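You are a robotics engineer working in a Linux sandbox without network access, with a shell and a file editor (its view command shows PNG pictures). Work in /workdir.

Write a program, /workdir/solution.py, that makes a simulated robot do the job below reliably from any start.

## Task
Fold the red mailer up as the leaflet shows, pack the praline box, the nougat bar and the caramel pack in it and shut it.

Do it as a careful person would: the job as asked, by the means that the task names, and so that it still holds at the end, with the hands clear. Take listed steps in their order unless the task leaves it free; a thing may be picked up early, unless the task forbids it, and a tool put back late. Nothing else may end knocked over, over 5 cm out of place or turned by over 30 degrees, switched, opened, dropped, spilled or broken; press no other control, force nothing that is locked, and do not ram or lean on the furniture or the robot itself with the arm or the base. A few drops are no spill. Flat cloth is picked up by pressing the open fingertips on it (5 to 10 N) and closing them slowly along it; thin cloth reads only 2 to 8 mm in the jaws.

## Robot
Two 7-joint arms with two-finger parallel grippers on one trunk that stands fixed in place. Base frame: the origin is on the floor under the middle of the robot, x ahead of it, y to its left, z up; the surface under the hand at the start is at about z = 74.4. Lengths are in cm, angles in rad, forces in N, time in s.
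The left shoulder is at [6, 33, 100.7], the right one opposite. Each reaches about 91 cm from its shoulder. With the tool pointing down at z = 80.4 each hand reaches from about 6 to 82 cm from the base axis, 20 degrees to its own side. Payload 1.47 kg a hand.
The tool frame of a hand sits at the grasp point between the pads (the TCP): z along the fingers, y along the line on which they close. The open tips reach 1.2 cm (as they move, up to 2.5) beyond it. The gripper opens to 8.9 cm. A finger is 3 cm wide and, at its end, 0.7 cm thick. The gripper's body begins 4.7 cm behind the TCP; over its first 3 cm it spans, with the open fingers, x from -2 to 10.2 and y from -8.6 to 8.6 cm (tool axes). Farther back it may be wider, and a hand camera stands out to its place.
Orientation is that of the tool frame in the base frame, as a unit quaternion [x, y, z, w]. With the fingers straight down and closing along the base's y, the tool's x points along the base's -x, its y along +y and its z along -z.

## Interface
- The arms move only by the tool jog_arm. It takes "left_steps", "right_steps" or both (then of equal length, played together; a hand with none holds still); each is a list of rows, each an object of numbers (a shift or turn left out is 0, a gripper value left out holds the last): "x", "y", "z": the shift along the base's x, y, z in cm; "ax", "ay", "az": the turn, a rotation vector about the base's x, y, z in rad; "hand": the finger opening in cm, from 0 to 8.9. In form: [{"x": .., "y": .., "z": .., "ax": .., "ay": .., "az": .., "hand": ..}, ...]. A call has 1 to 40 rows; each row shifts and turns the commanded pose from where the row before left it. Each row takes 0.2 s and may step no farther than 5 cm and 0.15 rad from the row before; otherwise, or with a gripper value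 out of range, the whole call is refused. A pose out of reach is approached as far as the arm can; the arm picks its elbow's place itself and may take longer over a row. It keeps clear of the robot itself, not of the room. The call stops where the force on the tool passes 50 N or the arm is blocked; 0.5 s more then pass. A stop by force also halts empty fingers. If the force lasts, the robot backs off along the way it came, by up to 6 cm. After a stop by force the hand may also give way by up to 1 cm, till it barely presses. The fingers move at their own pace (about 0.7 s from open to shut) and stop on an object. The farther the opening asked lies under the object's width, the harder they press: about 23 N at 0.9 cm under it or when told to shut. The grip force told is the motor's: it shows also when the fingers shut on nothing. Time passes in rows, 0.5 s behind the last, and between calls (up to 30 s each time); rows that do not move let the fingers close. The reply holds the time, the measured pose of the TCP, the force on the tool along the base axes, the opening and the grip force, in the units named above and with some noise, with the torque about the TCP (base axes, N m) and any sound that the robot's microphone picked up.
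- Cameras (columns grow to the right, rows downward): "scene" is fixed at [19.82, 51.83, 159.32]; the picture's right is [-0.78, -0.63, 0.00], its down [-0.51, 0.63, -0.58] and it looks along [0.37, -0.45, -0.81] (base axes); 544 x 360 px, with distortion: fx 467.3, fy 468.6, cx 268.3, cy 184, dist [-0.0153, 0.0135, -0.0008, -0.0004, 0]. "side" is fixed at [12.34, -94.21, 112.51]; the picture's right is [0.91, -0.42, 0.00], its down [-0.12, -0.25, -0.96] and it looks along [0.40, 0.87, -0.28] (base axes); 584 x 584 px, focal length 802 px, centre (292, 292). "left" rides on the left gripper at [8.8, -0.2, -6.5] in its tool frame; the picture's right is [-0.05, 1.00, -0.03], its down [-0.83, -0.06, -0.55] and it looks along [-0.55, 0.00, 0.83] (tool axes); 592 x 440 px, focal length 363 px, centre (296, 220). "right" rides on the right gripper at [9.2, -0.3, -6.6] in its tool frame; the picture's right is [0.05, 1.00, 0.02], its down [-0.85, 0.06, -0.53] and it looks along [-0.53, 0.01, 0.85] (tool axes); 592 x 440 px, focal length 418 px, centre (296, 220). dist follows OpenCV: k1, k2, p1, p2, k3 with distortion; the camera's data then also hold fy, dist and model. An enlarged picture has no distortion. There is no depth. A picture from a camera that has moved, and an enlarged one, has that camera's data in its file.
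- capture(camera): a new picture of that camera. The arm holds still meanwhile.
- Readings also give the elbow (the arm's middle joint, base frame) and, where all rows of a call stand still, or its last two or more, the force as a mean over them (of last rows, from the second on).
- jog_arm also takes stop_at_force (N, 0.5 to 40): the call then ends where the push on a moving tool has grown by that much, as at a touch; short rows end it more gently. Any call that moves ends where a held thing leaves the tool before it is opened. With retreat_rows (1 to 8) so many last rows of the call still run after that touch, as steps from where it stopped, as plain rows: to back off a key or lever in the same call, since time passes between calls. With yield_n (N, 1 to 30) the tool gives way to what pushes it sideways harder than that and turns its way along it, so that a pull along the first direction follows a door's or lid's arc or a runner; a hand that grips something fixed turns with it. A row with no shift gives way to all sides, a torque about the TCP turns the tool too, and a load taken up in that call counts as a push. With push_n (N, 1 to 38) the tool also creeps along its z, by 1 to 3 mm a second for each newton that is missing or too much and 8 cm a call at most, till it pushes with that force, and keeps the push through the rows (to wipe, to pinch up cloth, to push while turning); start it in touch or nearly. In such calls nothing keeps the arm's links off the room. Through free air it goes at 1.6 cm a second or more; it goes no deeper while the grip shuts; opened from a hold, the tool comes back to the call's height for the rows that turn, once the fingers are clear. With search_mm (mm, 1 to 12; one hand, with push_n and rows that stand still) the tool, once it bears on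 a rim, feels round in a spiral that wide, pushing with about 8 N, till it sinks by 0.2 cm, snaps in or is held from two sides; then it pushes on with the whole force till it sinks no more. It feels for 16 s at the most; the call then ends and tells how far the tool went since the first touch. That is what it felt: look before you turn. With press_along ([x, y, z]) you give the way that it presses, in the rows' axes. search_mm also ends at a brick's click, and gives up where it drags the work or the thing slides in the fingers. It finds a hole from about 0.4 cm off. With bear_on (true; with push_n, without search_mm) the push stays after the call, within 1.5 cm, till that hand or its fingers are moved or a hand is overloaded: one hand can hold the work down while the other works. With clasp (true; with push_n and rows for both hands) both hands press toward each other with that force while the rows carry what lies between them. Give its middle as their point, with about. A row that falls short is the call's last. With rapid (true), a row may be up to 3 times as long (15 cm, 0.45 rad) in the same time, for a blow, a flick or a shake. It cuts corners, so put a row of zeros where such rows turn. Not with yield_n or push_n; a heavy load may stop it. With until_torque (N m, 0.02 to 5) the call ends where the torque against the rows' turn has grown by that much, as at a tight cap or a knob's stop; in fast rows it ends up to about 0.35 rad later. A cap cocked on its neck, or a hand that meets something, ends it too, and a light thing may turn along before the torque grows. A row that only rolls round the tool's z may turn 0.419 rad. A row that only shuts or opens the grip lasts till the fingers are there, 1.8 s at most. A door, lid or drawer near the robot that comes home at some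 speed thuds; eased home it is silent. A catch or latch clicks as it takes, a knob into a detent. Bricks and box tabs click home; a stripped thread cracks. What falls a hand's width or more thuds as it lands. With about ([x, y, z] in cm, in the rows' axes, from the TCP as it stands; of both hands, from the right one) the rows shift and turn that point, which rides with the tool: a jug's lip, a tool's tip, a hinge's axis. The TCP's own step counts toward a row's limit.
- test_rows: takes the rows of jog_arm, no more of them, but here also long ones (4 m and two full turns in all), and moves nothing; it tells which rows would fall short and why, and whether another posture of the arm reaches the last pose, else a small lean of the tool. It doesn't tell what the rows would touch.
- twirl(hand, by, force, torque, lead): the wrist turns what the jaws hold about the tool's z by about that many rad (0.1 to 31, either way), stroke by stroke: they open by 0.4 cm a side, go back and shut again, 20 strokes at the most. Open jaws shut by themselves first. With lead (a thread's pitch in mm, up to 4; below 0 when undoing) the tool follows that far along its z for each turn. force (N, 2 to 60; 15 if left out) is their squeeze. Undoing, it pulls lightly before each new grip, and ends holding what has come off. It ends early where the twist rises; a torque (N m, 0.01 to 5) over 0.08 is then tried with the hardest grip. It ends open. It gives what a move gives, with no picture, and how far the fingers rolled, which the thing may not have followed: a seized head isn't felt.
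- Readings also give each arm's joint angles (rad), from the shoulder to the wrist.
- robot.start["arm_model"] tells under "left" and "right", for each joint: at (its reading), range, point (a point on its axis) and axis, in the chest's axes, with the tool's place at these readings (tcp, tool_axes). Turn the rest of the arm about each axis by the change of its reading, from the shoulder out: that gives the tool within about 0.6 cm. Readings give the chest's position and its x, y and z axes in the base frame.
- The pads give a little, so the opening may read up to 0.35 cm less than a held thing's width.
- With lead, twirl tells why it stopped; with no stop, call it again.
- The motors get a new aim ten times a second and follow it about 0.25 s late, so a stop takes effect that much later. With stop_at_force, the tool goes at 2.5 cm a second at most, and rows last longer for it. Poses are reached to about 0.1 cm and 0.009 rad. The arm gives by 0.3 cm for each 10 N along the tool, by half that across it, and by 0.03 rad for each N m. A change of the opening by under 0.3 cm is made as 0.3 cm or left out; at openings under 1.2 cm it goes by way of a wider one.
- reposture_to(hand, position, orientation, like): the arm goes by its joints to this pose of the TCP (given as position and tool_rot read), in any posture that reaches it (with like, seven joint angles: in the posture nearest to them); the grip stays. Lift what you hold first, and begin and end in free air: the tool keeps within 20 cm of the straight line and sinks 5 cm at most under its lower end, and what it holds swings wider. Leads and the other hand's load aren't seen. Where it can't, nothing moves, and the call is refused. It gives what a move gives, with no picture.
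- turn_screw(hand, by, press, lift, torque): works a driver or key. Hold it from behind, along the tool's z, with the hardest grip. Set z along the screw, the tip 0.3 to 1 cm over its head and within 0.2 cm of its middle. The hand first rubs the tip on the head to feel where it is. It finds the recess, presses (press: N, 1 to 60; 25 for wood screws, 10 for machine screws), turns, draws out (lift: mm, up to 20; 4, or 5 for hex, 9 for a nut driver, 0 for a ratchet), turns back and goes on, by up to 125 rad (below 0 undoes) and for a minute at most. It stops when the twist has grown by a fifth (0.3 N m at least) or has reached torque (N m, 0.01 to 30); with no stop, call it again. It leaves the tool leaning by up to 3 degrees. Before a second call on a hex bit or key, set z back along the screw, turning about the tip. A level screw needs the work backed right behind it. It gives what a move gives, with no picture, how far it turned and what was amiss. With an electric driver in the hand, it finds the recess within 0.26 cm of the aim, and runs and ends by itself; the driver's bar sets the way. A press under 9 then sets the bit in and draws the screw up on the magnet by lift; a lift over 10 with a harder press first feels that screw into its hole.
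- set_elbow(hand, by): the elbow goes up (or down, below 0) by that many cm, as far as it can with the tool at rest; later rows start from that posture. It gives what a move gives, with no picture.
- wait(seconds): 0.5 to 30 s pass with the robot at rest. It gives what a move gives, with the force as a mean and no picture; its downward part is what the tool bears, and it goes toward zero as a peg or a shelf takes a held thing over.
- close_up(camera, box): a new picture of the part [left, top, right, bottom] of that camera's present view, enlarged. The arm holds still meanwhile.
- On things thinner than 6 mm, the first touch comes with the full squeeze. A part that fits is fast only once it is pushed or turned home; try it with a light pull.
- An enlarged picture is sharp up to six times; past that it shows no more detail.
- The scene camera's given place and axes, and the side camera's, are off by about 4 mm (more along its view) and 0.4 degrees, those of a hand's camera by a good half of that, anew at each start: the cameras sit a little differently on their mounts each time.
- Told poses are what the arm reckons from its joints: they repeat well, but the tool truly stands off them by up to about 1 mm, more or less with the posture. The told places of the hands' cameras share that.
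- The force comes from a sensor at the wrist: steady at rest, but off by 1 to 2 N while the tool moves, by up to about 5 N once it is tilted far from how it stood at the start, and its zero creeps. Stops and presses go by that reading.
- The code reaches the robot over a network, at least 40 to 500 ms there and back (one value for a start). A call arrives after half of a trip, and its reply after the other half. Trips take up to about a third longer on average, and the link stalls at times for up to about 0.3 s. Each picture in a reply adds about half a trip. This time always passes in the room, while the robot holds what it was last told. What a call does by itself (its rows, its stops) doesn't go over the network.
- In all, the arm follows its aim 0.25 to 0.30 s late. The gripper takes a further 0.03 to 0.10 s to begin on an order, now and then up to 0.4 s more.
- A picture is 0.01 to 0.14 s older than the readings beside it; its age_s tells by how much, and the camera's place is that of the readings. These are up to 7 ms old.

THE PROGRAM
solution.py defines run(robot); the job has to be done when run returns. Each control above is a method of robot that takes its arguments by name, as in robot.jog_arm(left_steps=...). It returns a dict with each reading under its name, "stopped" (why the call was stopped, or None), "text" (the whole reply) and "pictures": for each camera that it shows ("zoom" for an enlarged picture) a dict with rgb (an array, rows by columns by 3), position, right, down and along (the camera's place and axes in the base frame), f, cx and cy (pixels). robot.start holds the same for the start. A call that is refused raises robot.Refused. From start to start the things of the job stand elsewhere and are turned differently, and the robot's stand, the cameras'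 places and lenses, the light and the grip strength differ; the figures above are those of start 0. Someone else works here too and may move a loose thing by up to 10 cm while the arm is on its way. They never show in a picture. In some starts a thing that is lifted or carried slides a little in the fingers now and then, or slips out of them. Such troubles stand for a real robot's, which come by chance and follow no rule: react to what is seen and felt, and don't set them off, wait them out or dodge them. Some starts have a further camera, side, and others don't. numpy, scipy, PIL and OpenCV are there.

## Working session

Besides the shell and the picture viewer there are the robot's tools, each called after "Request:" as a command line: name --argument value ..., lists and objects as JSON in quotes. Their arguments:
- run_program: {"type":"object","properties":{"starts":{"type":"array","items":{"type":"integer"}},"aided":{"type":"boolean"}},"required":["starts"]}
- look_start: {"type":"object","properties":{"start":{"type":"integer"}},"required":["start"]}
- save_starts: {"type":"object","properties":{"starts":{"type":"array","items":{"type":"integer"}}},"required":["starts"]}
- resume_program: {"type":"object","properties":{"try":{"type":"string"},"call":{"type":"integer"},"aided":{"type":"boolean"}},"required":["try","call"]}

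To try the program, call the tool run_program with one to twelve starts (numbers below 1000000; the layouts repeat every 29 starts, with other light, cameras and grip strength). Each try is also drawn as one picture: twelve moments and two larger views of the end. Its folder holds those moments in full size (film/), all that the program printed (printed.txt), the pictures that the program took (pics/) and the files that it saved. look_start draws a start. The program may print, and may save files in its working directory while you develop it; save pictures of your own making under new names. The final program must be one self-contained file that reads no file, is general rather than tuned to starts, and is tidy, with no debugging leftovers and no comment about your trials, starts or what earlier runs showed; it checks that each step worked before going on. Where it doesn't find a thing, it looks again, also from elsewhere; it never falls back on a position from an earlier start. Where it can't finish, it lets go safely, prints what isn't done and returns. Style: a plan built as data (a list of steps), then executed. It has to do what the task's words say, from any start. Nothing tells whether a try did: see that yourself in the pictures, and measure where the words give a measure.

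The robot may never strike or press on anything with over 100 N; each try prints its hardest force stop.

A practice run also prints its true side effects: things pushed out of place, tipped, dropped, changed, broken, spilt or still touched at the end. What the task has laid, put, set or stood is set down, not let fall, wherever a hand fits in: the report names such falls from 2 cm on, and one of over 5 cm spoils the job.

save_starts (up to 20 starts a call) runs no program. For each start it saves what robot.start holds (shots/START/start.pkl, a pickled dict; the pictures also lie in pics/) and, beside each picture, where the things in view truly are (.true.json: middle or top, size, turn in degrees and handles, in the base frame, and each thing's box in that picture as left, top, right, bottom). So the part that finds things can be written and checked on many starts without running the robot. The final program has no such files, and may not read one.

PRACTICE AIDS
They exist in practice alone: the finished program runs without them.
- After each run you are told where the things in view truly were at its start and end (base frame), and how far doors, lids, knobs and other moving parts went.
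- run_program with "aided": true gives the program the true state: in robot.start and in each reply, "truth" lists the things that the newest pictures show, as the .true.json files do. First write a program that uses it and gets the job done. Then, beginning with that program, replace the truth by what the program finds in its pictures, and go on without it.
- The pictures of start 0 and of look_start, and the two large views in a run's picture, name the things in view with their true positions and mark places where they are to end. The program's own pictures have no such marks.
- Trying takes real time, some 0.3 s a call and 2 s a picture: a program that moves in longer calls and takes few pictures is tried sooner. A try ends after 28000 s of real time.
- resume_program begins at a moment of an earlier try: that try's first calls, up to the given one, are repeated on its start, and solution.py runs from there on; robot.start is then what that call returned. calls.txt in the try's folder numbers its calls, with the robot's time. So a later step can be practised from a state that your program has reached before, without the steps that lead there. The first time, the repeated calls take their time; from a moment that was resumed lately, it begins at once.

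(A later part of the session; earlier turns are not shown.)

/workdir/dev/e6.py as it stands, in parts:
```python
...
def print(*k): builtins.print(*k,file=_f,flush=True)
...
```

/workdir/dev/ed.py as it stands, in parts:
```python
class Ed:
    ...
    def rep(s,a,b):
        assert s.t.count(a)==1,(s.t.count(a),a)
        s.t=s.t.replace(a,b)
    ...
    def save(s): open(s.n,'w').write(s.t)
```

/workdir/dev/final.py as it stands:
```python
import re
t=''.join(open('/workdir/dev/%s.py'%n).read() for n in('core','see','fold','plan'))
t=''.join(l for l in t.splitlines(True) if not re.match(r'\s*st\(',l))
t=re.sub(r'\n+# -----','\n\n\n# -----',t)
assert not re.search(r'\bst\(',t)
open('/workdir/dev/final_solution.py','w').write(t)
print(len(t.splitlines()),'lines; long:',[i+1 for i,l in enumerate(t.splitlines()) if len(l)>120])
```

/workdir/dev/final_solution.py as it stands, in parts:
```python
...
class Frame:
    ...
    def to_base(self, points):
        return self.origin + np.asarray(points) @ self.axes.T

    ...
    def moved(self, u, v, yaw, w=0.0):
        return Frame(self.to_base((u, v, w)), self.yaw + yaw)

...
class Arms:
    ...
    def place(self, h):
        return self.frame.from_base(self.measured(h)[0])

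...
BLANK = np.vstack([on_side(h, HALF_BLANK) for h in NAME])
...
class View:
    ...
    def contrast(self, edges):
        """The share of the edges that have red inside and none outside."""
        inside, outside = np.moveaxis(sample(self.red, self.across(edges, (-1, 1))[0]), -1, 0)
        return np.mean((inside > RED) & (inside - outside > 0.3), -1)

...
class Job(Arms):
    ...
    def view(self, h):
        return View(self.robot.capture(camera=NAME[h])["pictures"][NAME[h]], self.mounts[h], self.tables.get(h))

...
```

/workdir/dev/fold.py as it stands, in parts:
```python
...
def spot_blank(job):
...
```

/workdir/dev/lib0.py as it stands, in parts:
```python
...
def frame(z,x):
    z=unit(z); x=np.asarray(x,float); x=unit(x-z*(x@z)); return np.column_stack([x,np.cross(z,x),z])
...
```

```bash
cd /workdir/dev && cat > /tmp/e.py <<'E'
import sys; sys.path.insert(0,'/workdir/dev')
from ed import Ed
e=Ed('fold')
e.rep('''def spot_blank(job):
''','''def spot_blank(job):
    """The blank's rough place. Apart from its lid it looks the same turned half round, so both ways are compared."""
''')
e.rep('''        if met > 0.6:
            return frame
''','''        if met > 0.6:
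            twin = frame.moved(0, 0, -np.copysign(180, frame.yaw))
            return max(frame, twin, key=lambda place: view.contrast(place.to_base(BLANK)))
''')
e.save()
E
python3 /tmp/e.py; python3 final.py; mkdir -p old/v110; cp core.py see.py fold.py plan.py final_solution.py old/v110/; cp final_solution.py ../solution.py; cd ..; python3 -c "
import ast,re,solution
t=open('solution.py').read()
names=[n.name for n in ast.walk(ast.parse(t)) if isinstance(n,(ast.FunctionDef,ast.ClassDef))]+re.findall(r'^([A-Z_]+)\b',t,re.M)
print('unused:',[n for n in set(names) if len(re.findall(r'\b%s\b'%n,t))<2], len(solution.PLAN))"; rm -rf __pycache__; md5sum solution.py; ls runs | sed 's/.*start//' | sort -nu | tr '\n' ' '; diff dev/old/v100/fold.py dev/fold.py | grep '^>' | cut -c3-
```

```text
1407 lines; long: []
unused: ['run'] 21
a829998c2460105fcb6e9f76f3445265  solution.py
0 1 2 3 4 6 7 8 9 10 11 12 14 15 16 17 18 19 20 21 22 23 24 25 26 29 30 31 32 33 34 35 36 37 38 39 40 41 42 43 46 47 51 58 59 60 61 62 63 64 65 66 67 68 69 70 71 72 76 87 88 89 90 91 92 93 94 95 96 97 98 99 101 105 117 120 121 123 125 126 128 129 130 134 150     """The blank's rough place. Apart from its lid it looks the same turned half round, so both ways are compared."""
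        frame, met = fit([view], BLANK, search(view, BLANK, WORKPLACE.moved(u, v, 0), 25, range(-180, 180, 4)), (), 1)
            twin = frame.moved(0, 0, -np.copysign(180, frame.yaw))
            return max(frame, twin, key=lambda place: view.contrast(place.to_base(BLANK)))
    """The strokes of folding that ask most of the arms, were the blank to lie there or creep a little farther off."""
    strokes += [(h, Frame(1.2 * U, 0).poses_to_base(ear_stroke(h, BACK)[:1])) for h in NAME]
def extent(frame):
    """How near, how far and how far to the left the blank reaches when it lies there."""
    points = frame.to_base(BLANK[:, 0])
    return points[:, 0].min(), points[:, 0].max(), points[:, 1].max()


def dragged(pose, frame, goal):
    """The pose taken along from the frame to the goal, and farther, as fingers creep on the card."""
    shift, angle = 1.15 * frame.from_base(goal.origin), 1.3 * (goal.yaw - frame.yaw)
    return [Frame(t * shift, t * angle).poses_to_base([pose])[0] for t in shares]
def drag_strokes(job, frame, goal):
    starts = {h: tips_at((0, 13 * h, 1.8), facing(h * V, v=10 * h), 5) for h in NAME}
    return [(h, job.frame.poses_from(frame, dragged(starts[h], frame, goal))) for h in NAME]


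def drag(job, goal):
    """Slides the blank to the goal with a hand on either side."""
    for h, stroke in drag_strokes(job, job.frame, goal):
        job.travel(h, *stroke)
        require(job.touch(h, -3.2 * W), "there is no card under the hand")
    pressed = {h: job.shifted(h, -0.6 * W) for h in NAME}
    job.move_both({h: [pose] * 2 + dragged(pose, job.frame, goal) for h, pose in pressed.items()})
    st(job, 'dragged from %s to %s' % (job.frame, goal), LEFT, RIGHT)
def turn_blank(job):
    """Slides the blank round in stages, hardly farther out than it lay, till its lid points away from the robot."""
    blank = spot_blank(job)
    _, far, left = extent(blank)
    pivot = vec(far + 1 - BLANK_RADIUS, left + 1 - BLANK_RADIUS, blank.origin[2])
    for _ in range(6):
        st(job, 'spotted %s' % blank)
        if abs(blank.yaw) < ASKEW:
            return
        angle = -np.sign(blank.yaw) * ASKEW
        core, target = blank.to_base(BLANK_CORE), Frame(pivot, blank.yaw + angle).to_base(BLANK_CORE - BLANK_MIDDLE)
        ways = [(Frame(core, yaw - angle / 2), Frame(target, yaw + angle / 2)) for yaw in (0, -15, 15, -30, 30)]
        job.frame, goal = job.easiest(ways, lambda way: drag_strokes(job, *way))
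        drag(job, goal)
        blank = spot_blank(job)
    raise Trouble("it does not turn")


    job.move(h, [(job.place(h), *job.shifted(h)[1:])] * 2, resume=False)
def nudge(job, h, shift):
    """Slides the sweet that lies under the fingertips."""
    require(job.touch(h, -4 * W, 1.5), "the sweet is not under the finger")
    job.move(h, [job.shifted(h, share * shift - 0.15 * W) for share in (0, 0, 1)], 0.4, stop_at_force=12)
    st(job, 'on top %s' % job.place(h), h)


def sweet_within_reach(job, h, sweet):
    """Finds the sweet; if it lies too far off to be picked up, a fingertip first draws it nearer."""
    for _ in range(4):
        middle, *rest = find_sweet(job, h, sweet)
        inward = (job.shoulder(h) - middle) * (1, 1, 0)
        if np.linalg.norm(inward) < REACH:
            return middle, *rest
        job.travel(h, tips_at(middle + 4 * W, leaning(unit(inward), 20), 0))
        nudge(job, h, inward - (REACH - 3) * unit(inward))
    raise Trouble("it stays out of reach")


    middle, axis, length, width = sweet_within_reach(job, h, sweet)
        nudge(job, h, -v * V)
```

```bash
cd /workdir && md5sum solution.py dev/final_solution.py && wc -l solution.py && python3 -c "import ast;ast.parse(open('solution.py').read())" && grep -n "truth\|open(\|imwrite\|save" solution.py | head
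```

```text
a829998c2460105fcb6e9f76f3445265  solution.py
a829998c2460105fcb6e9f76f3445265  dev/final_solution.py
1407 solution.py
```

Request:
run_program --starts '[27,28,163,44,75,80,48,103,110,113,140,153]'

```text
start 27: the program ran to its end; ended at 1137 s after 531 calls; force stops 0; side effects: none; picture: runs/110_start27/film.png
truly, at the start (base frame, cm): red mailer middle [41.6, 23.3, 74.5], turned -68.0 degrees; praline box middle [45.2, -12.0, 75.1], turned -139.0 degrees; red mailer inside top [42.0, 23.4, 74.6], turned -68.0 degrees; nougat bar middle [60.6, -12.1, 75.1], turned -8.0 degrees; caramel pack middle [61.6, 0.9, 75.2], turned -11.0 degrees; red mailer left outer wall middle [36.8, 35.1, 74.5], turned to -0.0 degrees (shut 90.0, open 0.0); red mailer left back ear middle [45.7, 37.6, 74.5], turned to 0.0 degrees (shut 90.0, open 0.0); red mailer left wall top middle [35.3, 38.7, 74.5], turned to 0.0 degrees (shut 90.0, open 0.0); red mailer back wall middle [50.3, 26.8, 74.5], turned to -0.0 degrees (shut 90.0, open 0.0); red mailer left front ear middle [28.7, 30.6, 74.5], turned to -0.0 degrees (shut 90.0, open 0.0); red mailer front wall middle [33.0, 19.8, 74.5], turned to 0.0 degrees (shut 90.0, open 0.0); red mailer left inner wall middle [33.9, 42.1, 74.5], turned to 0.0 degrees (shut 90.0, open 0.0); red mailer right inner wall middle [49.3, 4.5, 74.5], turned to 0.0 degrees (shut 90.0, open 0.0); red mailer left lid wing middle [54.7, 40.3, 74.5], turned to 0.0 degrees (shut 90.0, open 0.0); red mailer lid middle [58.8, 30.3, 74.5], turned to -0.0 degrees (shut 90.0, open 0.0); red mailer right outer wall middle [46.5, 11.4, 74.5], turned to -0.0 degrees (shut 90.0, open 0.0)
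truly, at the end (base frame, cm): red mailer middle [43.1, 23.2, 74.5], turned -72.0 degrees; praline box middle [43.1, 22.9, 75.4], turned 17.0 degrees; red mailer inside top [43.5, 23.3, 74.6], turned -72.0 degrees; nougat bar middle [42.0, 22.7, 77.0], turned -73.0 degrees; caramel pack middle [41.9, 22.5, 78.7], turned -73.0 degrees; red mailer left wall top middle [40.3, 31.8, 81.4], turned to 90.7 degrees (shut 90.0, open 0.0); red mailer right wall top middle [45.8, 14.6, 81.4], turned to 91.7 degrees (shut 90.0, open 0.0); red mailer left outer wall middle [40.2, 32.1, 77.9], turned to 89.6 degrees (shut 90.0, open 0.0); red mailer right outer wall middle [45.9, 14.3, 77.9], turned to 89.6 degrees (shut 90.0, open 0.0); red mailer left lid wing middle [40.9, 30.5, 78.6], turned to 101.3 degrees (shut 90.0, open 0.0); red mailer right front ear middle [42.7, 13.6, 77.8], turned to 89.5 degrees (shut 90.0, open 0.0); red mailer right lid wing middle [45.6, 15.8, 78.6], turned to 100.2 degrees (shut 90.0, open 0.0); red mailer left front ear middle [37.2, 30.8, 77.8], turned to 89.5 degrees (shut 90.0, open 0.0); red mailer left inner wall middle [40.4, 31.4, 78.0], turned to 88.7 degrees (shut 90.0, open 0.0); red mailer right inner wall middle [45.7, 14.9, 78.0], turned to 87.7 degrees (shut 90.0, open 0.0); red mailer left back ear middle [43.4, 32.7, 77.7], turned to 89.5 degrees (shut 90.0, open 0.0)
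truly, parts that move: red mailer left outer wall turns from 90 (shut) to 0 (open) degrees: -0 at the start, -0 to 91.4 on the way, 89.6 at the end; red mailer left back ear turns from 90 (shut) to 0 (open) degrees: 0 at the start, 0 to 154.8 on the way, 89.5 at the end; red mailer left wall top turns from 90 (shut) to 0 (open) degrees: 0 at the start, -3.4 to 94 on the way, 90.7 at the end; red mailer back wall turns from 90 (shut) to 0 (open) degrees: -0 at the start, -0.1 to 132.4 on the way, 90.8 at the end; red mailer left front ear turns from 90 (shut) to 0 (open) degrees: -0 at the start, -1.9 to 158.1 on the way, 89.5 at the end; red mailer front wall turns from 90 (shut) to 0 (open) degrees: 0 at the start, 0 to 132.7 on the way, 89.4 at the end; red mailer left inner wall turns from 90 (shut) to 0 (open) degrees: 0 at the start, 0 to 128.5 on the way, 88.7 at the end; red mailer right inner wall turns from 90 (shut) to 0 (open) degrees: 0 at the start, 0 to 129.9 on the way, 87.7 at the end
The mailer is folded, packed and shut.

start 28: the program ran to its end; ended at 1164 s after 556 calls; force stops 0; side effects: none; picture: runs/110_start28/film.png
truly, at the start (base frame, cm): red mailer middle [52.1, 6.4, 74.9], turned 23.0 degrees; praline box middle [69.5, -14.3, 75.6], turned -120.0 degrees; red mailer inside top [52.0, 6.8, 75.1], turned 23.0 degrees; nougat bar middle [36.8, -22.3, 75.6], turned -150.0 degrees; caramel pack middle [49.3, -27.4, 75.5], turned 41.0 degrees; red mailer back wall middle [48.5, 15.1, 74.9], turned to -0.0 degrees (shut 90.0, open 0.0); red mailer left back ear middle [37.9, 10.5, 74.9], turned to 0.0 degrees (shut 90.0, open 0.0); red mailer left outer wall middle [40.3, 1.5, 74.9], turned to -0.0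 degrees (shut 90.0, open 0.0); red mailer left wall top middle [36.8, 0.0, 74.9], turned to -0.0 degrees (shut 90.0, open 0.0); red mailer front wall middle [55.7, -2.2, 74.9], turned to 0.0 degrees (shut 90.0, open 0.0); red mailer left front ear middle [45.0, -6.5, 74.9], turned to -0.0 degrees (shut 90.0, open 0.0); red mailer left inner wall middle [33.4, -1.4, 74.9], turned to 0.0 degrees (shut 90.0, open 0.0); red mailer left lid wing middle [35.0, 19.4, 74.9], turned to 0.0 degrees (shut 90.0, open 0.0); red mailer lid middle [45.0, 23.6, 74.9], turned to -0.0 degrees (shut 90.0, open 0.0); red mailer right back ear middle [59.3, 19.4, 74.9], turned to 0.0 degrees (shut 90.0, open 0.0); red mailer right outer wall middle [64.0, 11.4, 74.9], turned to -0.0 degrees (shut 90.0, open 0.0)
truly, at the end (base frame, cm): red mailer middle [48.3, 10.7, 74.9], turned -73.0 degrees; praline box middle [48.4, 10.7, 75.9], turned -164.0 degrees; red mailer inside top [48.6, 10.8, 75.1], turned -73.0 degrees; nougat bar middle [47.1, 10.4, 77.6], turned 106.0 degrees; caramel pack middle [46.9, 10.5, 79.1], turned 106.0 degrees; red mailer left wall top middle [45.6, 19.3, 81.9], turned to 90.2 degrees (shut 90.0, open 0.0); red mailer right wall top middle [50.9, 2.0, 81.9], turned to 89.2 degrees (shut 90.0, open 0.0); red mailer left outer wall middle [45.6, 19.6, 78.4], turned to 89.6 degrees (shut 90.0, open 0.0); red mailer left lid wing middle [46.2, 18.1, 79.1], turned to 100.9 degrees (shut 90.0, open 0.0); red mailer right outer wall middle [51.0, 1.7, 78.4], turned to 89.6 degrees (shut 90.0, open 0.0); red mailer right front ear middle [47.7, 1.1, 78.3], turned to 89.5 degrees (shut 90.0, open 0.0); red mailer right lid wing middle [50.7, 3.3, 79.1], turned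 to 100.3 degrees (shut 90.0, open 0.0); red mailer left front ear middle [42.5, 18.3, 78.3], turned to 89.5 degrees (shut 90.0, open 0.0); red mailer left inner wall middle [45.8, 18.9, 78.5], turned to 89.2 degrees (shut 90.0, open 0.0); red mailer right inner wall middle [50.8, 2.4, 78.5], turned to 90.2 degrees (shut 90.0, open 0.0); red mailer left back ear middle [48.7, 20.2, 78.2], turned to 89.5 degrees (shut 90.0, open 0.0)
truly, parts that move: red mailer back wall turns from 90 (shut) to 0 (open) degrees: -0 at the start, -0.1 to 131.9 on the way, 90.6 at the end; red mailer left back ear turns from 90 (shut) to 0 (open) degrees: 0 at the start, 0 to 154.6 on the way, 89.5 at the end; red mailer left outer wall turns from 90 (shut) to 0 (open) degrees: -0 at the start, -0 to 90.4 on the way, 89.6 at the end; red mailer left wall top turns from 90 (shut) to 0 (open) degrees: -0 at the start, -3 to 92.1 on the way, 90.2 at the end; red mailer front wall turns from 90 (shut) to 0 (open) degrees: 0 at the start, 0 to 132.6 on the way, 89.4 at the end; red mailer left front ear turns from 90 (shut) to 0 (open) degrees: -0 at the start, -1.9 to 156.9 on the way, 89.5 at the end; red mailer left inner wall turns from 90 (shut) to 0 (open) degrees: 0 at the start, 0 to 127.6 on the way, 89.2 at the end; red mailer left lid wing turns from 90 (shut) to 0 (open) degrees: 0 at the start, 0 to 169.2 on the way, 100.9 at the end
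The mailer is folded, packed and shut.

start 163: the program ran to its end; ended at 1408 s after 648 calls; force stops 0; side effects: none; picture: runs/110_start163/film.png
truly, at the start (base frame, cm): red mailer middle [62.4, 24.1, 74.8], turned 133.0 degrees; praline box middle [46.5, -10.6, 75.5], turned -65.0 degrees; red mailer inside top [62.2, 23.8, 75.0], turned 133.0 degrees; nougat bar middle [69.1, -3.5, 75.5], turned 137.0 degrees; caramel pack middle [67.6, -22.6, 75.5], turned -126.0 degrees; red mailer right lid wing middle [41.5, 19.4, 74.8], turned to 0.0 degrees (shut 90.0, open 0.0); red mailer right back ear middle [47.8, 26.4, 74.8], turned to 0.0 degrees (shut 90.0, open 0.0); red mailer lid middle [48.8, 11.5, 74.8], turned to -0.0 degrees (shut 90.0, open 0.0); red mailer back wall middle [55.6, 17.7, 74.8], turned to -0.0 degrees (shut 90.0, open 0.0); red mailer tuck flap middle [42.3, 5.5, 74.8], turned to -0.0 degrees (shut 90.0, open 0.0); red mailer right outer wall middle [53.8, 33.5, 74.8], turned to -0.0 degrees (shut 90.0, open 0.0); red mailer right wall top middle [51.2, 36.3, 74.8], turned to 0.0 degrees (shut 90.0, open 0.0); red mailer right inner wall middle [48.7, 39.0, 74.8], turned to 0.0 degrees (shut 90.0, open 0.0); red mailer left lid wing middle [56.1, 3.6, 74.8], turned to 0.0 degrees (shut 90.0, open 0.0); red mailer left back ear middle [63.6, 9.3, 74.8], turned to 0.0 degrees (shut 90.0, open 0.0); red mailer right front ear middle [61.3, 38.9, 74.8], turned to -0.0 degrees (shut 90.0, open 0.0)
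truly, at the end (base frame, cm): red mailer middle [54.6, 22.2, 74.8], turned -99.0 degrees; praline box middle [54.7, 22.3, 75.8], turned 170.0 degrees; red mailer inside top [55.0, 22.1, 75.0], turned -99.0 degrees; nougat bar middle [53.1, 21.2, 77.4], turned 78.0 degrees; caramel pack middle [53.1, 22.1, 79.1], turned -96.0 degrees; red mailer left wall top middle [56.0, 31.1, 81.7], turned to 89.7 degrees (shut 90.0, open 0.0); red mailer right wall top middle [53.2, 13.2, 81.7], turned to 89.7 degrees (shut 90.0, open 0.0); red mailer left outer wall middle [56.1, 31.4, 78.3], turned to 89.6 degrees (shut 90.0, open 0.0); red mailer right outer wall middle [53.2, 12.9, 78.3], turned to 89.6 degrees (shut 90.0, open 0.0); red mailer left lid wing middle [55.9, 29.8, 79.0], turned to 100.6 degrees (shut 90.0, open 0.0); red mailer right lid wing middle [53.5, 14.4, 78.9], turned to 97.1 degrees (shut 90.0, open 0.0); red mailer right front ear middle [50.0, 13.8, 78.2], turned to 89.5 degrees (shut 90.0, open 0.0); red mailer left inner wall middle [55.9, 30.7, 78.3], turned to 89.7 degrees (shut 90.0, open 0.0); red mailer left front ear middle [52.7, 31.6, 78.2], turned to 89.5 degrees (shut 90.0, open 0.0); red mailer right inner wall middle [53.3, 13.6, 78.3], turned to 89.7 degrees (shut 90.0, open 0.0); red mailer left back ear middle [59.2, 30.6, 78.1], turned to 89.5 degrees (shut 90.0, open 0.0)
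truly, parts that move: red mailer right lid wing turns from 90 (shut) to 0 (open) degrees: 0 at the start, -5.3 to 170.1 on the way, 97.1 at the end; red mailer right back ear turns from 90 (shut) to 0 (open) degrees: 0 at the start, -3.5 to 153 on the way, 89.5 at the end; red mailer lid turns from 90 (shut) to 0 (open) degrees: -0 at the start, -9.6 to 91.5 on the way, 91.5 at the end; red mailer back wall turns from 90 (shut) to 0 (open) degrees: -0 at the start, -0.1 to 132.3 on the way, 90.8 at the end; red mailer tuck flap turns from 90 (shut) to 0 (open) degrees: -0 at the start, -0 to 114.5 on the way, 88.1 at the end; red mailer right outer wall turns from 90 (shut) to 0 (open) degrees: -0 at the start, -6 to 90.5 on the way, 89.6 at the end; red mailer right wall top turns from 90 (shut) to 0 (open) degrees: 0 at the start, -3 to 91.8 on the way, 89.7 at the end; red mailer right inner wall turns from 90 (shut) to 0 (open) degrees: 0 at the start, 0 to 131.1 on the way, 89.7 at the end
The mailer is folded, packed and shut.

start 44: the program ran to its end; ended at 1153 s after 539 calls; force stops 0; side effects: none; picture: runs/110_start44/film.png
truly, at the start (base frame, cm): red mailer middle [45.7, 13.4, 75.0], turned -44.0 degrees; praline box middle [71.3, -3.6, 75.6], turned 72.0 degrees; red mailer inside top [45.9, 13.7, 75.1], turned -44.0 degrees; nougat bar middle [36.7, -13.3, 75.6], turned -81.0 degrees; caramel pack middle [48.5, -13.5, 75.6], turned -166.0 degrees; red mailer left outer wall middle [36.4, 22.3, 75.0], turned to -0.0 degrees (shut 90.0, open 0.0); red mailer back wall middle [52.2, 20.2, 75.0], turned to -0.0 degrees (shut 90.0, open 0.0); red mailer front wall middle [39.2, 6.7, 75.0], turned to 0.0 degrees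 (shut 90.0, open 0.0); red mailer left back ear middle [43.7, 28.1, 75.0], turned to 0.0 degrees (shut 90.0, open 0.0); red mailer left wall top middle [33.7, 24.9, 75.0], turned to 0.0 degrees (shut 90.0, open 0.0); red mailer left front ear middle [30.9, 14.8, 75.0], turned to -0.0 degrees (shut 90.0, open 0.0); red mailer right front ear middle [47.7, -1.3, 75.0], turned to -0.0 degrees (shut 90.0, open 0.0); red mailer left inner wall middle [31.0, 27.5, 75.0], turned to 0.0 degrees (shut 90.0, open 0.0); red mailer right outer wall middle [54.9, 4.6, 75.0], turned to -0.0 degrees (shut 90.0, open 0.0); red mailer right back ear middle [60.4, 12.0, 75.0], turned to 0.0 degrees (shut 90.0, open 0.0); red mailer lid middle [58.5, 26.8, 75.0], turned to -0.0 degrees (shut 90.0, open 0.0)
truly, at the end (base frame, cm): red mailer middle [45.0, 14.0, 75.0], turned -79.0 degrees; praline box middle [45.3, 13.9, 75.9], turned 10.0 degrees; red mailer inside top [45.4, 14.1, 75.1], turned -79.0 degrees; nougat bar middle [43.9, 13.6, 77.5], turned -80.0 degrees; caramel pack middle [43.9, 13.6, 79.1], turned 100.0 degrees; red mailer left wall top middle [43.3, 22.8, 81.9], turned to 90.0 degrees (shut 90.0, open 0.0); red mailer right wall top middle [46.7, 5.1, 81.9], turned to 91.9 degrees (shut 90.0, open 0.0); red mailer left outer wall middle [43.2, 23.2, 78.5], turned to 89.6 degrees (shut 90.0, open 0.0); red mailer left lid wing middle [43.7, 21.6, 79.2], turned to 101.5 degrees (shut 90.0, open 0.0); red mailer right outer wall middle [46.7, 4.8, 78.5], turned to 89.6 degrees (shut 90.0, open 0.0); red mailer left front ear middle [40.1, 22.2, 78.3], turned to 89.5 degrees (shut 90.0, open 0.0); red mailer right front ear middle [43.4, 4.5, 78.3], turned to 89.5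 degrees (shut 90.0, open 0.0); red mailer right lid wing middle [46.6, 6.4, 79.1], turned to 99.6 degrees (shut 90.0, open 0.0); red mailer left inner wall middle [43.4, 22.5, 78.5], turned to 89.5 degrees (shut 90.0, open 0.0); red mailer right inner wall middle [46.6, 5.5, 78.5], turned to 87.5 degrees (shut 90.0, open 0.0); red mailer left back ear middle [46.4, 23.4, 78.3], turned to 89.5 degrees (shut 90.0, open 0.0)
truly, parts that move: red mailer left outer wall turns from 90 (shut) to 0 (open) degrees: -0 at the start, -0 to 90.5 on the way, 89.6 at the end; red mailer back wall turns from 90 (shut) to 0 (open) degrees: -0 at the start, -0.1 to 132.2 on the way, 90.6 at the end; red mailer front wall turns from 90 (shut) to 0 (open) degrees: 0 at the start, 0 to 132.6 on the way, 89.4 at the end; red mailer left back ear turns from 90 (shut) to 0 (open) degrees: 0 at the start, 0 to 154.6 on the way, 89.5 at the end; red mailer left wall top turns from 90 (shut) to 0 (open) degrees: 0 at the start, -2.9 to 92.2 on the way, 90 at the end; red mailer left front ear turns from 90 (shut) to 0 (open) degrees: -0 at the start, -2.3 to 156.7 on the way, 89.5 at the end; red mailer right front ear turns from 90 (shut) to 0 (open) degrees: -0 at the start, -0 to 158.4 on the way, 89.5 at the end; red mailer left inner wall turns from 90 (shut) to 0 (open) degrees: 0 at the start, 0 to 127.6 on the way, 89.5 at the end
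The mailer is folded, packed and shut.

start 75: the program ran to its end; ended at 1122 s after 505 calls; force stops 0; side effects: none; picture: runs/110_start75/film.png
truly, at the start (base frame, cm): red mailer middle [40.3, 19.7, 74.9], turned -79.0 degrees; praline box middle [48.9, -9.6, 75.6], turned 160.0 degrees; red mailer inside top [40.7, 19.8, 75.1], turned -79.0 degrees; nougat bar middle [60.1, -19.5, 75.6], turned -9.0 degrees; caramel pack middle [32.1, -11.7, 75.6], turned -101.0 degrees; red mailer back wall middle [49.5, 21.5, 74.9], turned to -0.0 degrees (shut 90.0, open 0.0); red mailer left back ear middle [47.0, 32.9, 74.9], turned to 0.0 degrees (shut 90.0, open 0.0); red mailer left outer wall middle [37.8, 32.2, 74.9], turned to -0.0 degrees (shut 90.0, open 0.0); red mailer left wall top middle [37.0, 36.0, 74.9], turned to 0.0 degrees (shut 90.0, open 0.0); red mailer lid middle [58.5, 23.3, 74.9], turned to -0.0 degrees (shut 90.0, open 0.0); red mailer left lid wing middle [56.4, 33.9, 74.9], turned to 0.0 degrees (shut 90.0, open 0.0); red mailer front wall middle [31.1, 17.9, 74.9], turned to 0.0 degrees (shut 90.0, open 0.0); red mailer left front ear middle [29.0, 29.3, 74.9], turned to -0.0 degrees (shut 90.0, open 0.0); red mailer left inner wall middle [36.3, 39.6, 74.9], turned to 0.0 degrees (shut 90.0, open 0.0); red mailer right back ear middle [51.6, 10.1, 74.9], turned to 0.0 degrees (shut 90.0, open 0.0); red mailer right outer wall middle [42.8, 7.1, 74.9], turned to -0.0 degrees (shut 90.0, open 0.0)
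truly, at the end (base frame, cm): red mailer middle [42.4, 19.9, 74.9], turned -73.0 degrees; praline box middle [42.7, 19.9, 75.9], turned -164.0 degrees; red mailer inside top [42.8, 20.0, 75.1], turned -73.0 degrees; nougat bar middle [41.4, 19.5, 77.5], turned -73.0 degrees; caramel pack middle [41.2, 19.4, 79.0], turned -74.0 degrees; red mailer left wall top middle [39.7, 28.5, 81.8], turned to 92.1 degrees (shut 90.0, open 0.0); red mailer right wall top middle [45.1, 11.3, 81.8], turned to 91.1 degrees (shut 90.0, open 0.0); red mailer left outer wall middle [39.6, 28.8, 78.4], turned to 89.6 degrees (shut 90.0, open 0.0); red mailer left lid wing middle [40.3, 27.3, 79.1], turned to 101.7 degrees (shut 90.0, open 0.0); red mailer left front ear middle [36.6, 27.5, 78.3], turned to 89.5 degrees (shut 90.0, open 0.0); red mailer left inner wall middle [39.8, 28.2, 78.4], turned to 87.3 degrees (shut 90.0, open 0.0); red mailer right outer wall middle [45.2, 11.0, 78.4], turned to 89.6 degrees (shut 90.0, open 0.0); red mailer right front ear middle [41.9, 10.3, 78.3], turned to 89.5 degrees (shut 90.0, open 0.0); red mailer right lid wing middle [44.8, 12.6, 79.1], turned to 101.2 degrees (shut 90.0, open 0.0); red mailer right inner wall middle [45.0, 11.7, 78.4], turned to 88.3 degrees (shut 90.0, open 0.0); red mailer left back ear middle [42.8, 29.5, 78.2], turned to 89.5 degrees (shut 90.0, open 0.0)
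truly, parts that move: red mailer back wall turns from 90 (shut) to 0 (open) degrees: -0 at the start, -0.1 to 132.1 on the way, 90.8 at the end; red mailer left back ear turns from 90 (shut) to 0 (open) degrees: 0 at the start, 0 to 155.7 on the way, 89.5 at the end; red mailer left outer wall turns from 90 (shut) to 0 (open) degrees: -0 at the start, -0 to 90.7 on the way, 89.6 at the end; red mailer left wall top turns from 90 (shut) to 0 (open) degrees: 0 at the start, -3.2 to 94.1 on the way, 92.1 at the end; red mailer lid turns from 90 (shut) to 0 (open) degrees: -0 at the start, -10.4 to 91.5 on the way, 91.5 at the end; red mailer left lid wing turns from 90 (shut) to 0 (open) degrees: 0 at the start, 0 to 170.2 on the way, 101.7 at the end; red mailer front wall turns from 90 (shut) to 0 (open) degrees: 0 at the start, 0 to 132.7 on the way, 89.4 at the end; red mailer left front ear turns from 90 (shut) to 0 (open) degrees: -0 at the start, -2 to 157.2 on the way, 89.5 at the end
The mailer is folded, packed and shut.

start 80: the program ran to its end; ended at 1125 s after 549 calls; force stops 0; side effects: none; picture: runs/110_start80/film.png
truly, at the start (base frame, cm): red mailer middle [37.7, 29.0, 75.1], turned -41.0 degrees; praline box middle [34.4, 0.7, 75.8], turned 56.0 degrees; red mailer inside top [37.9, 29.3, 75.3], turned -41.0 degrees; nougat bar middle [50.0, -12.2, 75.8], turned -151.0 degrees; caramel pack middle [55.1, -0.5, 75.8], turned 167.0 degrees; red mailer right inner wall middle [53.0, 15.6, 75.1], turned to 0.0 degrees (shut 90.0, open 0.0); red mailer front wall middle [31.6, 22.0, 75.1], turned to 0.0 degrees (shut 90.0, open 0.0); red mailer back wall middle [43.8, 36.0, 75.1], turned to -0.0 degrees (shut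 90.0, open 0.0); red mailer right outer wall middle [47.3, 20.6, 75.1], turned to -0.0 degrees (shut 90.0, open 0.0); red mailer right wall top middle [50.2, 18.1, 75.1], turned to 0.0 degrees (shut 90.0, open 0.0); red mailer right front ear middle [40.4, 14.4, 75.1], turned to -0.0 degrees (shut 90.0, open 0.0); red mailer left outer wall middle [28.0, 37.4, 75.1], turned to -0.0 degrees (shut 90.0, open 0.0); red mailer right back ear middle [52.5, 28.3, 75.1], turned to 0.0 degrees (shut 90.0, open 0.0); red mailer left front ear middle [22.9, 29.7, 75.1], turned to -0.0 degrees (shut 90.0, open 0.0); red mailer left back ear middle [35.0, 43.6, 75.1], turned to 0.0 degrees (shut 90.0, open 0.0); red mailer left wall top middle [25.2, 39.9, 75.1], turned to 0.0 degrees (shut 90.0, open 0.0)
truly, at the end (base frame, cm): red mailer middle [37.4, 31.1, 75.1], turned -77.0 degrees; praline box middle [37.5, 31.1, 76.1], turned -168.0 degrees; red mailer inside top [37.8, 31.2, 75.3], turned -77.0 degrees; nougat bar middle [36.3, 30.8, 77.7], turned -78.0 degrees; caramel pack middle [36.1, 30.9, 79.4], turned 101.0 degrees; red mailer left wall top middle [35.3, 39.9, 82.0], turned to 89.0 degrees (shut 90.0, open 0.0); red mailer right wall top middle [39.4, 22.3, 82.0], turned to 88.8 degrees (shut 90.0, open 0.0); red mailer left outer wall middle [35.3, 40.2, 78.6], turned to 89.6 degrees (shut 90.0, open 0.0); red mailer left lid wing middle [35.8, 38.7, 79.3], turned to 101.3 degrees (shut 90.0, open 0.0); red mailer right outer wall middle [39.5, 22.0, 78.6], turned to 89.6 degrees (shut 90.0, open 0.0); red mailer left inner wall middle [35.4, 39.5, 78.6], turned to 90.4 degrees (shut 90.0, open 0.0); red mailer right front ear middle [36.2, 21.6, 78.4],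 turned to 89.5 degrees (shut 90.0, open 0.0); red mailer left front ear middle [32.1, 39.2, 78.4], turned to 89.5 degrees (shut 90.0, open 0.0); red mailer right lid wing middle [39.3, 23.7, 79.3], turned to 101.4 degrees (shut 90.0, open 0.0); red mailer right inner wall middle [39.3, 22.7, 78.6], turned to 90.6 degrees (shut 90.0, open 0.0); red mailer left back ear middle [38.5, 40.6, 78.4], turned to 89.5 degrees (shut 90.0, open 0.0)
truly, parts that move: red mailer right inner wall turns from 90 (shut) to 0 (open) degrees: 0 at the start, 0 to 132.9 on the way, 90.6 at the end; red mailer front wall turns from 90 (shut) to 0 (open) degrees: 0 at the start, 0 to 132.8 on the way, 89.5 at the end; red mailer back wall turns from 90 (shut) to 0 (open) degrees: -0 at the start, -0.1 to 132.2 on the way, 90.8 at the end; red mailer right outer wall turns from 90 (shut) to 0 (open) degrees: -0 at the start, -5.4 to 90.5 on the way, 89.6 at the end; red mailer right wall top turns from 90 (shut) to 0 (open) degrees: 0 at the start, -2.9 to 91.6 on the way, 88.8 at the end; red mailer right front ear turns from 90 (shut) to 0 (open) degrees: -0 at the start, -0 to 156.7 on the way, 89.5 at the end; red mailer left outer wall turns from 90 (shut) to 0 (open) degrees: -0 at the start, -0 to 90.5 on the way, 89.6 at the end; red mailer right back ear turns from 90 (shut) to 0 (open) degrees: 0 at the start, -3.7 to 153.4 on the way, 89.5 at the end
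The mailer is folded, packed and shut.

start 48: the program ran to its end; ended at 1114 s after 513 calls; force stops 0; side effects: none; picture: runs/110_start48/film.png
truly, at the start (base frame, cm): red mailer middle [36.4, 20.2, 73.2], turned -97.0 degrees; praline box middle [40.2, -10.4, 73.9], turned -161.0 degrees; red mailer inside top [36.7, 20.1, 73.3], turned -97.0 degrees; nougat bar middle [56.2, -15.9, 73.9], turned 5.0 degrees; caramel pack middle [62.9, -1.1, 73.9], turned -36.0 degrees; red mailer back wall middle [45.7, 19.1, 73.2], turned to -0.0 degrees (shut 90.0, open 0.0); red mailer right back ear middle [44.1, 7.5, 73.2], turned to 0.0 degrees (shut 90.0, open 0.0); red mailer left back ear middle [46.9, 30.7, 73.2], turned to 0.0 degrees (shut 90.0, open 0.0); red mailer lid middle [54.8, 18.0, 73.2], turned to -0.0 degrees (shut 90.0, open 0.0); red mailer right outer wall middle [34.9, 7.5, 73.2], turned to -0.0 degrees (shut 90.0, open 0.0); red mailer left outer wall middle [37.8, 32.9, 73.2], turned to -0.0 degrees (shut 90.0, open 0.0); blue t-shirt middle [57.9, -48.7, 75.2], its own corners (two of the hem, then the upper outer ends) [[53.2, -51.5, 73.4], [58.3, -48.1, 73.2], [61.8, -54.5, 73.2], [52.4, -37.7, 73.2]], the middle of its top edge [62.1, -44.8, 73.2], 22% lying open; red mailer front wall middle [27.1, 21.3, 73.2], turned to 0.0 degrees (shut 90.0, open 0.0); red mailer right lid wing middle [53.5, 7.3, 73.2], turned to 0.0 degrees (shut 90.0, open 0.0); red mailer left lid wing middle [56.0, 28.7, 73.2], turned to 0.0 degrees (shut 90.0, open 0.0); red mailer right wall top middle [34.4, 3.7, 73.2], turned to 0.0 degrees (shut 90.0, open 0.0)
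truly, at the end (base frame, cm): red mailer middle [41.4, 19.7, 73.2], turned -93.0 degrees; praline box middle [41.7, 19.7, 74.2], turned -3.0 degrees; red mailer inside top [41.8, 19.7, 73.3], turned -93.0 degrees; nougat bar middle [40.1, 19.7, 75.9], turned -93.0 degrees; caramel pack middle [40.2, 19.6, 77.5], turned -94.0 degrees; red mailer left wall top middle [41.9, 28.7, 80.1], turned to 91.7 degrees (shut 90.0, open 0.0); red mailer right wall top middle [40.9, 10.7, 80.1], turned to 89.4 degrees (shut 90.0, open 0.0); red mailer left outer wall middle [41.9, 29.0, 76.7], turned to 89.6 degrees (shut 90.0, open 0.0); red mailer left lid wing middle [42.0, 27.4, 77.4], turned to 99.8 degrees (shut 90.0, open 0.0); red mailer right outer wall middle [40.9, 10.4, 76.7], turned to 89.6 degrees (shut 90.0, open 0.0); red mailer right front ear middle [37.6, 10.9, 76.5], turned to 89.5 degrees (shut 90.0, open 0.0); red mailer right lid wing middle [41.1, 11.9, 77.3], turned to 99.3 degrees (shut 90.0, open 0.0); red mailer left inner wall middle [41.8, 28.3, 76.7], turned to 87.7 degrees (shut 90.0, open 0.0); red mailer left front ear middle [38.6, 28.9, 76.5], turned to 89.5 degrees (shut 90.0, open 0.0); red mailer right inner wall middle [40.9, 11.1, 76.7], turned to 90.0 degrees (shut 90.0, open 0.0); red mailer left back ear middle [45.1, 28.5, 76.5], turned to 89.5 degrees (shut 90.0, open 0.0)
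truly, parts that move: red mailer back wall turns from 90 (shut) to 0 (open) degrees: -0 at the start, -0.1 to 131.9 on the way, 90.6 at the end; red mailer right back ear turns from 90 (shut) to 0 (open) degrees: 0 at the start, -3.4 to 153.8 on the way, 89.5 at the end; red mailer left back ear turns from 90 (shut) to 0 (open) degrees: 0 at the start, 0 to 154.9 on the way, 89.5 at the end; red mailer lid turns from 90 (shut) to 0 (open) degrees: -0 at the start, -10.7 to 91.5 on the way, 91.5 at the end; red mailer right outer wall turns from 90 (shut) to 0 (open) degrees: -0 at the start, -5.2 to 90.5 on the way, 89.6 at the end; red mailer left outer wall turns from 90 (shut) to 0 (open) degrees: -0 at the start, -0 to 90.5 on the way, 89.6 at the end; red mailer front wall turns from 90 (shut) to 0 (open) degrees: 0 at the start, 0 to 132.7 on the way, 89.8 at the end; red mailer right lid wing turns from 90 (shut) to 0 (open) degrees: 0 at the start, -5.4 to 166.7 on the way, 99.3 at the end
The mailer is folded, packed and shut.

start 103: the program ran to its end; ended at 1123 s after 526 calls; force stops 0; side effects: none; picture: runs/110_start103/film.png
truly, at the start (base frame, cm): red mailer middle [46.7, 27.2, 73.9], turned -105.0 degrees; praline box middle [63.2, -2.4, 74.7], turned -23.0 degrees; red mailer inside top [47.1, 27.1, 74.1], turned -105.0 degrees; nougat bar middle [44.4, -19.5, 74.7], turned 85.0 degrees; caramel pack middle [73.6, -9.0, 74.6], turned 14.0 degrees; red mailer front wall middle [37.7, 29.6, 73.9], turned to 0.0 degrees (shut 90.0, open 0.0); red mailer left front ear middle [40.7, 40.8, 73.9], turned to -0.0 degrees (shut 90.0, open 0.0); red mailer left outer wall middle [49.9, 39.6, 73.9], turned to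 -0.0 degrees (shut 90.0, open 0.0); red mailer left wall top middle [50.9, 43.3, 73.9], turned to 0.0 degrees (shut 90.0, open 0.0); red mailer right inner wall middle [41.5, 7.6, 73.9], turned to 0.0 degrees (shut 90.0, open 0.0); red mailer back wall middle [55.7, 24.9, 73.9], turned to -0.0 degrees (shut 90.0, open 0.0); red mailer right front ear middle [34.8, 18.3, 73.9], turned to -0.0 degrees (shut 90.0, open 0.0); red mailer left back ear middle [58.5, 36.2, 73.9], turned to 0.0 degrees (shut 90.0, open 0.0); red mailer left inner wall middle [51.8, 46.9, 73.9], turned to 0.0 degrees (shut 90.0, open 0.0); red mailer right outer wall middle [43.4, 14.9, 73.9], turned to -0.0 degrees (shut 90.0, open 0.0); red mailer right wall top middle [42.5, 11.2, 73.9], turned to 0.0 degrees (shut 90.0, open 0.0)
truly, at the end (base frame, cm): red mailer middle [44.8, 27.9, 73.9], turned -100.0 degrees; praline box middle [44.8, 27.8, 75.0], turned 170.0 degrees; red mailer inside top [45.2, 27.8, 74.1], turned -100.0 degrees; nougat bar middle [43.5, 28.1, 76.7], turned 80.0 degrees; caramel pack middle [43.6, 28.2, 78.4], turned 80.0 degrees; red mailer left wall top middle [46.3, 36.8, 80.8], turned to 90.6 degrees (shut 90.0, open 0.0); red mailer right wall top middle [43.3, 19.0, 80.9], turned to 87.7 degrees (shut 90.0, open 0.0); red mailer left outer wall middle [46.4, 37.1, 77.4], turned to 89.6 degrees (shut 90.0, open 0.0); red mailer left lid wing middle [46.3, 35.5, 78.1], turned to 100.3 degrees (shut 90.0, open 0.0); red mailer left front ear middle [43.1, 37.3, 77.3], turned to 89.5 degrees (shut 90.0, open 0.0); red mailer left inner wall middle [46.2, 36.4, 77.4], turned to 88.8 degrees (shut 90.0, open 0.0); red mailer right outer wall middle [43.2,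 18.7, 77.4], turned to 89.6 degrees (shut 90.0, open 0.0); red mailer right lid wing middle [43.7, 20.3, 78.1], turned to 100.2 degrees (shut 90.0, open 0.0); red mailer right front ear middle [40.1, 19.6, 77.3], turned to 89.5 degrees (shut 90.0, open 0.0); red mailer right inner wall middle [43.3, 19.4, 77.5], turned to 91.7 degrees (shut 90.0, open 0.0); red mailer left back ear middle [49.5, 36.3, 77.2], turned to 89.5 degrees (shut 90.0, open 0.0)
truly, parts that move: red mailer front wall turns from 90 (shut) to 0 (open) degrees: 0 at the start, 0 to 132.9 on the way, 89.9 at the end; red mailer left front ear turns from 90 (shut) to 0 (open) degrees: -0 at the start, -2.1 to 157.9 on the way, 89.5 at the end; red mailer left outer wall turns from 90 (shut) to 0 (open) degrees: -0 at the start, -0 to 90.4 on the way, 89.6 at the end; red mailer left wall top turns from 90 (shut) to 0 (open) degrees: 0 at the start, -1.6 to 94 on the way, 90.6 at the end; red mailer right inner wall turns from 90 (shut) to 0 (open) degrees: 0 at the start, 0 to 129.5 on the way, 91.7 at the end; red mailer back wall turns from 90 (shut) to 0 (open) degrees: -0 at the start, -0.1 to 132 on the way, 90.5 at the end; red mailer right front ear turns from 90 (shut) to 0 (open) degrees: -0 at the start, -0 to 156.6 on the way, 89.5 at the end; red mailer left back ear turns from 90 (shut) to 0 (open) degrees: 0 at the start, 0 to 155.6 on the way, 89.5 at the end
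The mailer is folded, packed and shut.

start 110: the program ran to its end; ended at 1112 s after 534 calls; force stops 0; side effects: none; picture: runs/110_start110/film.png
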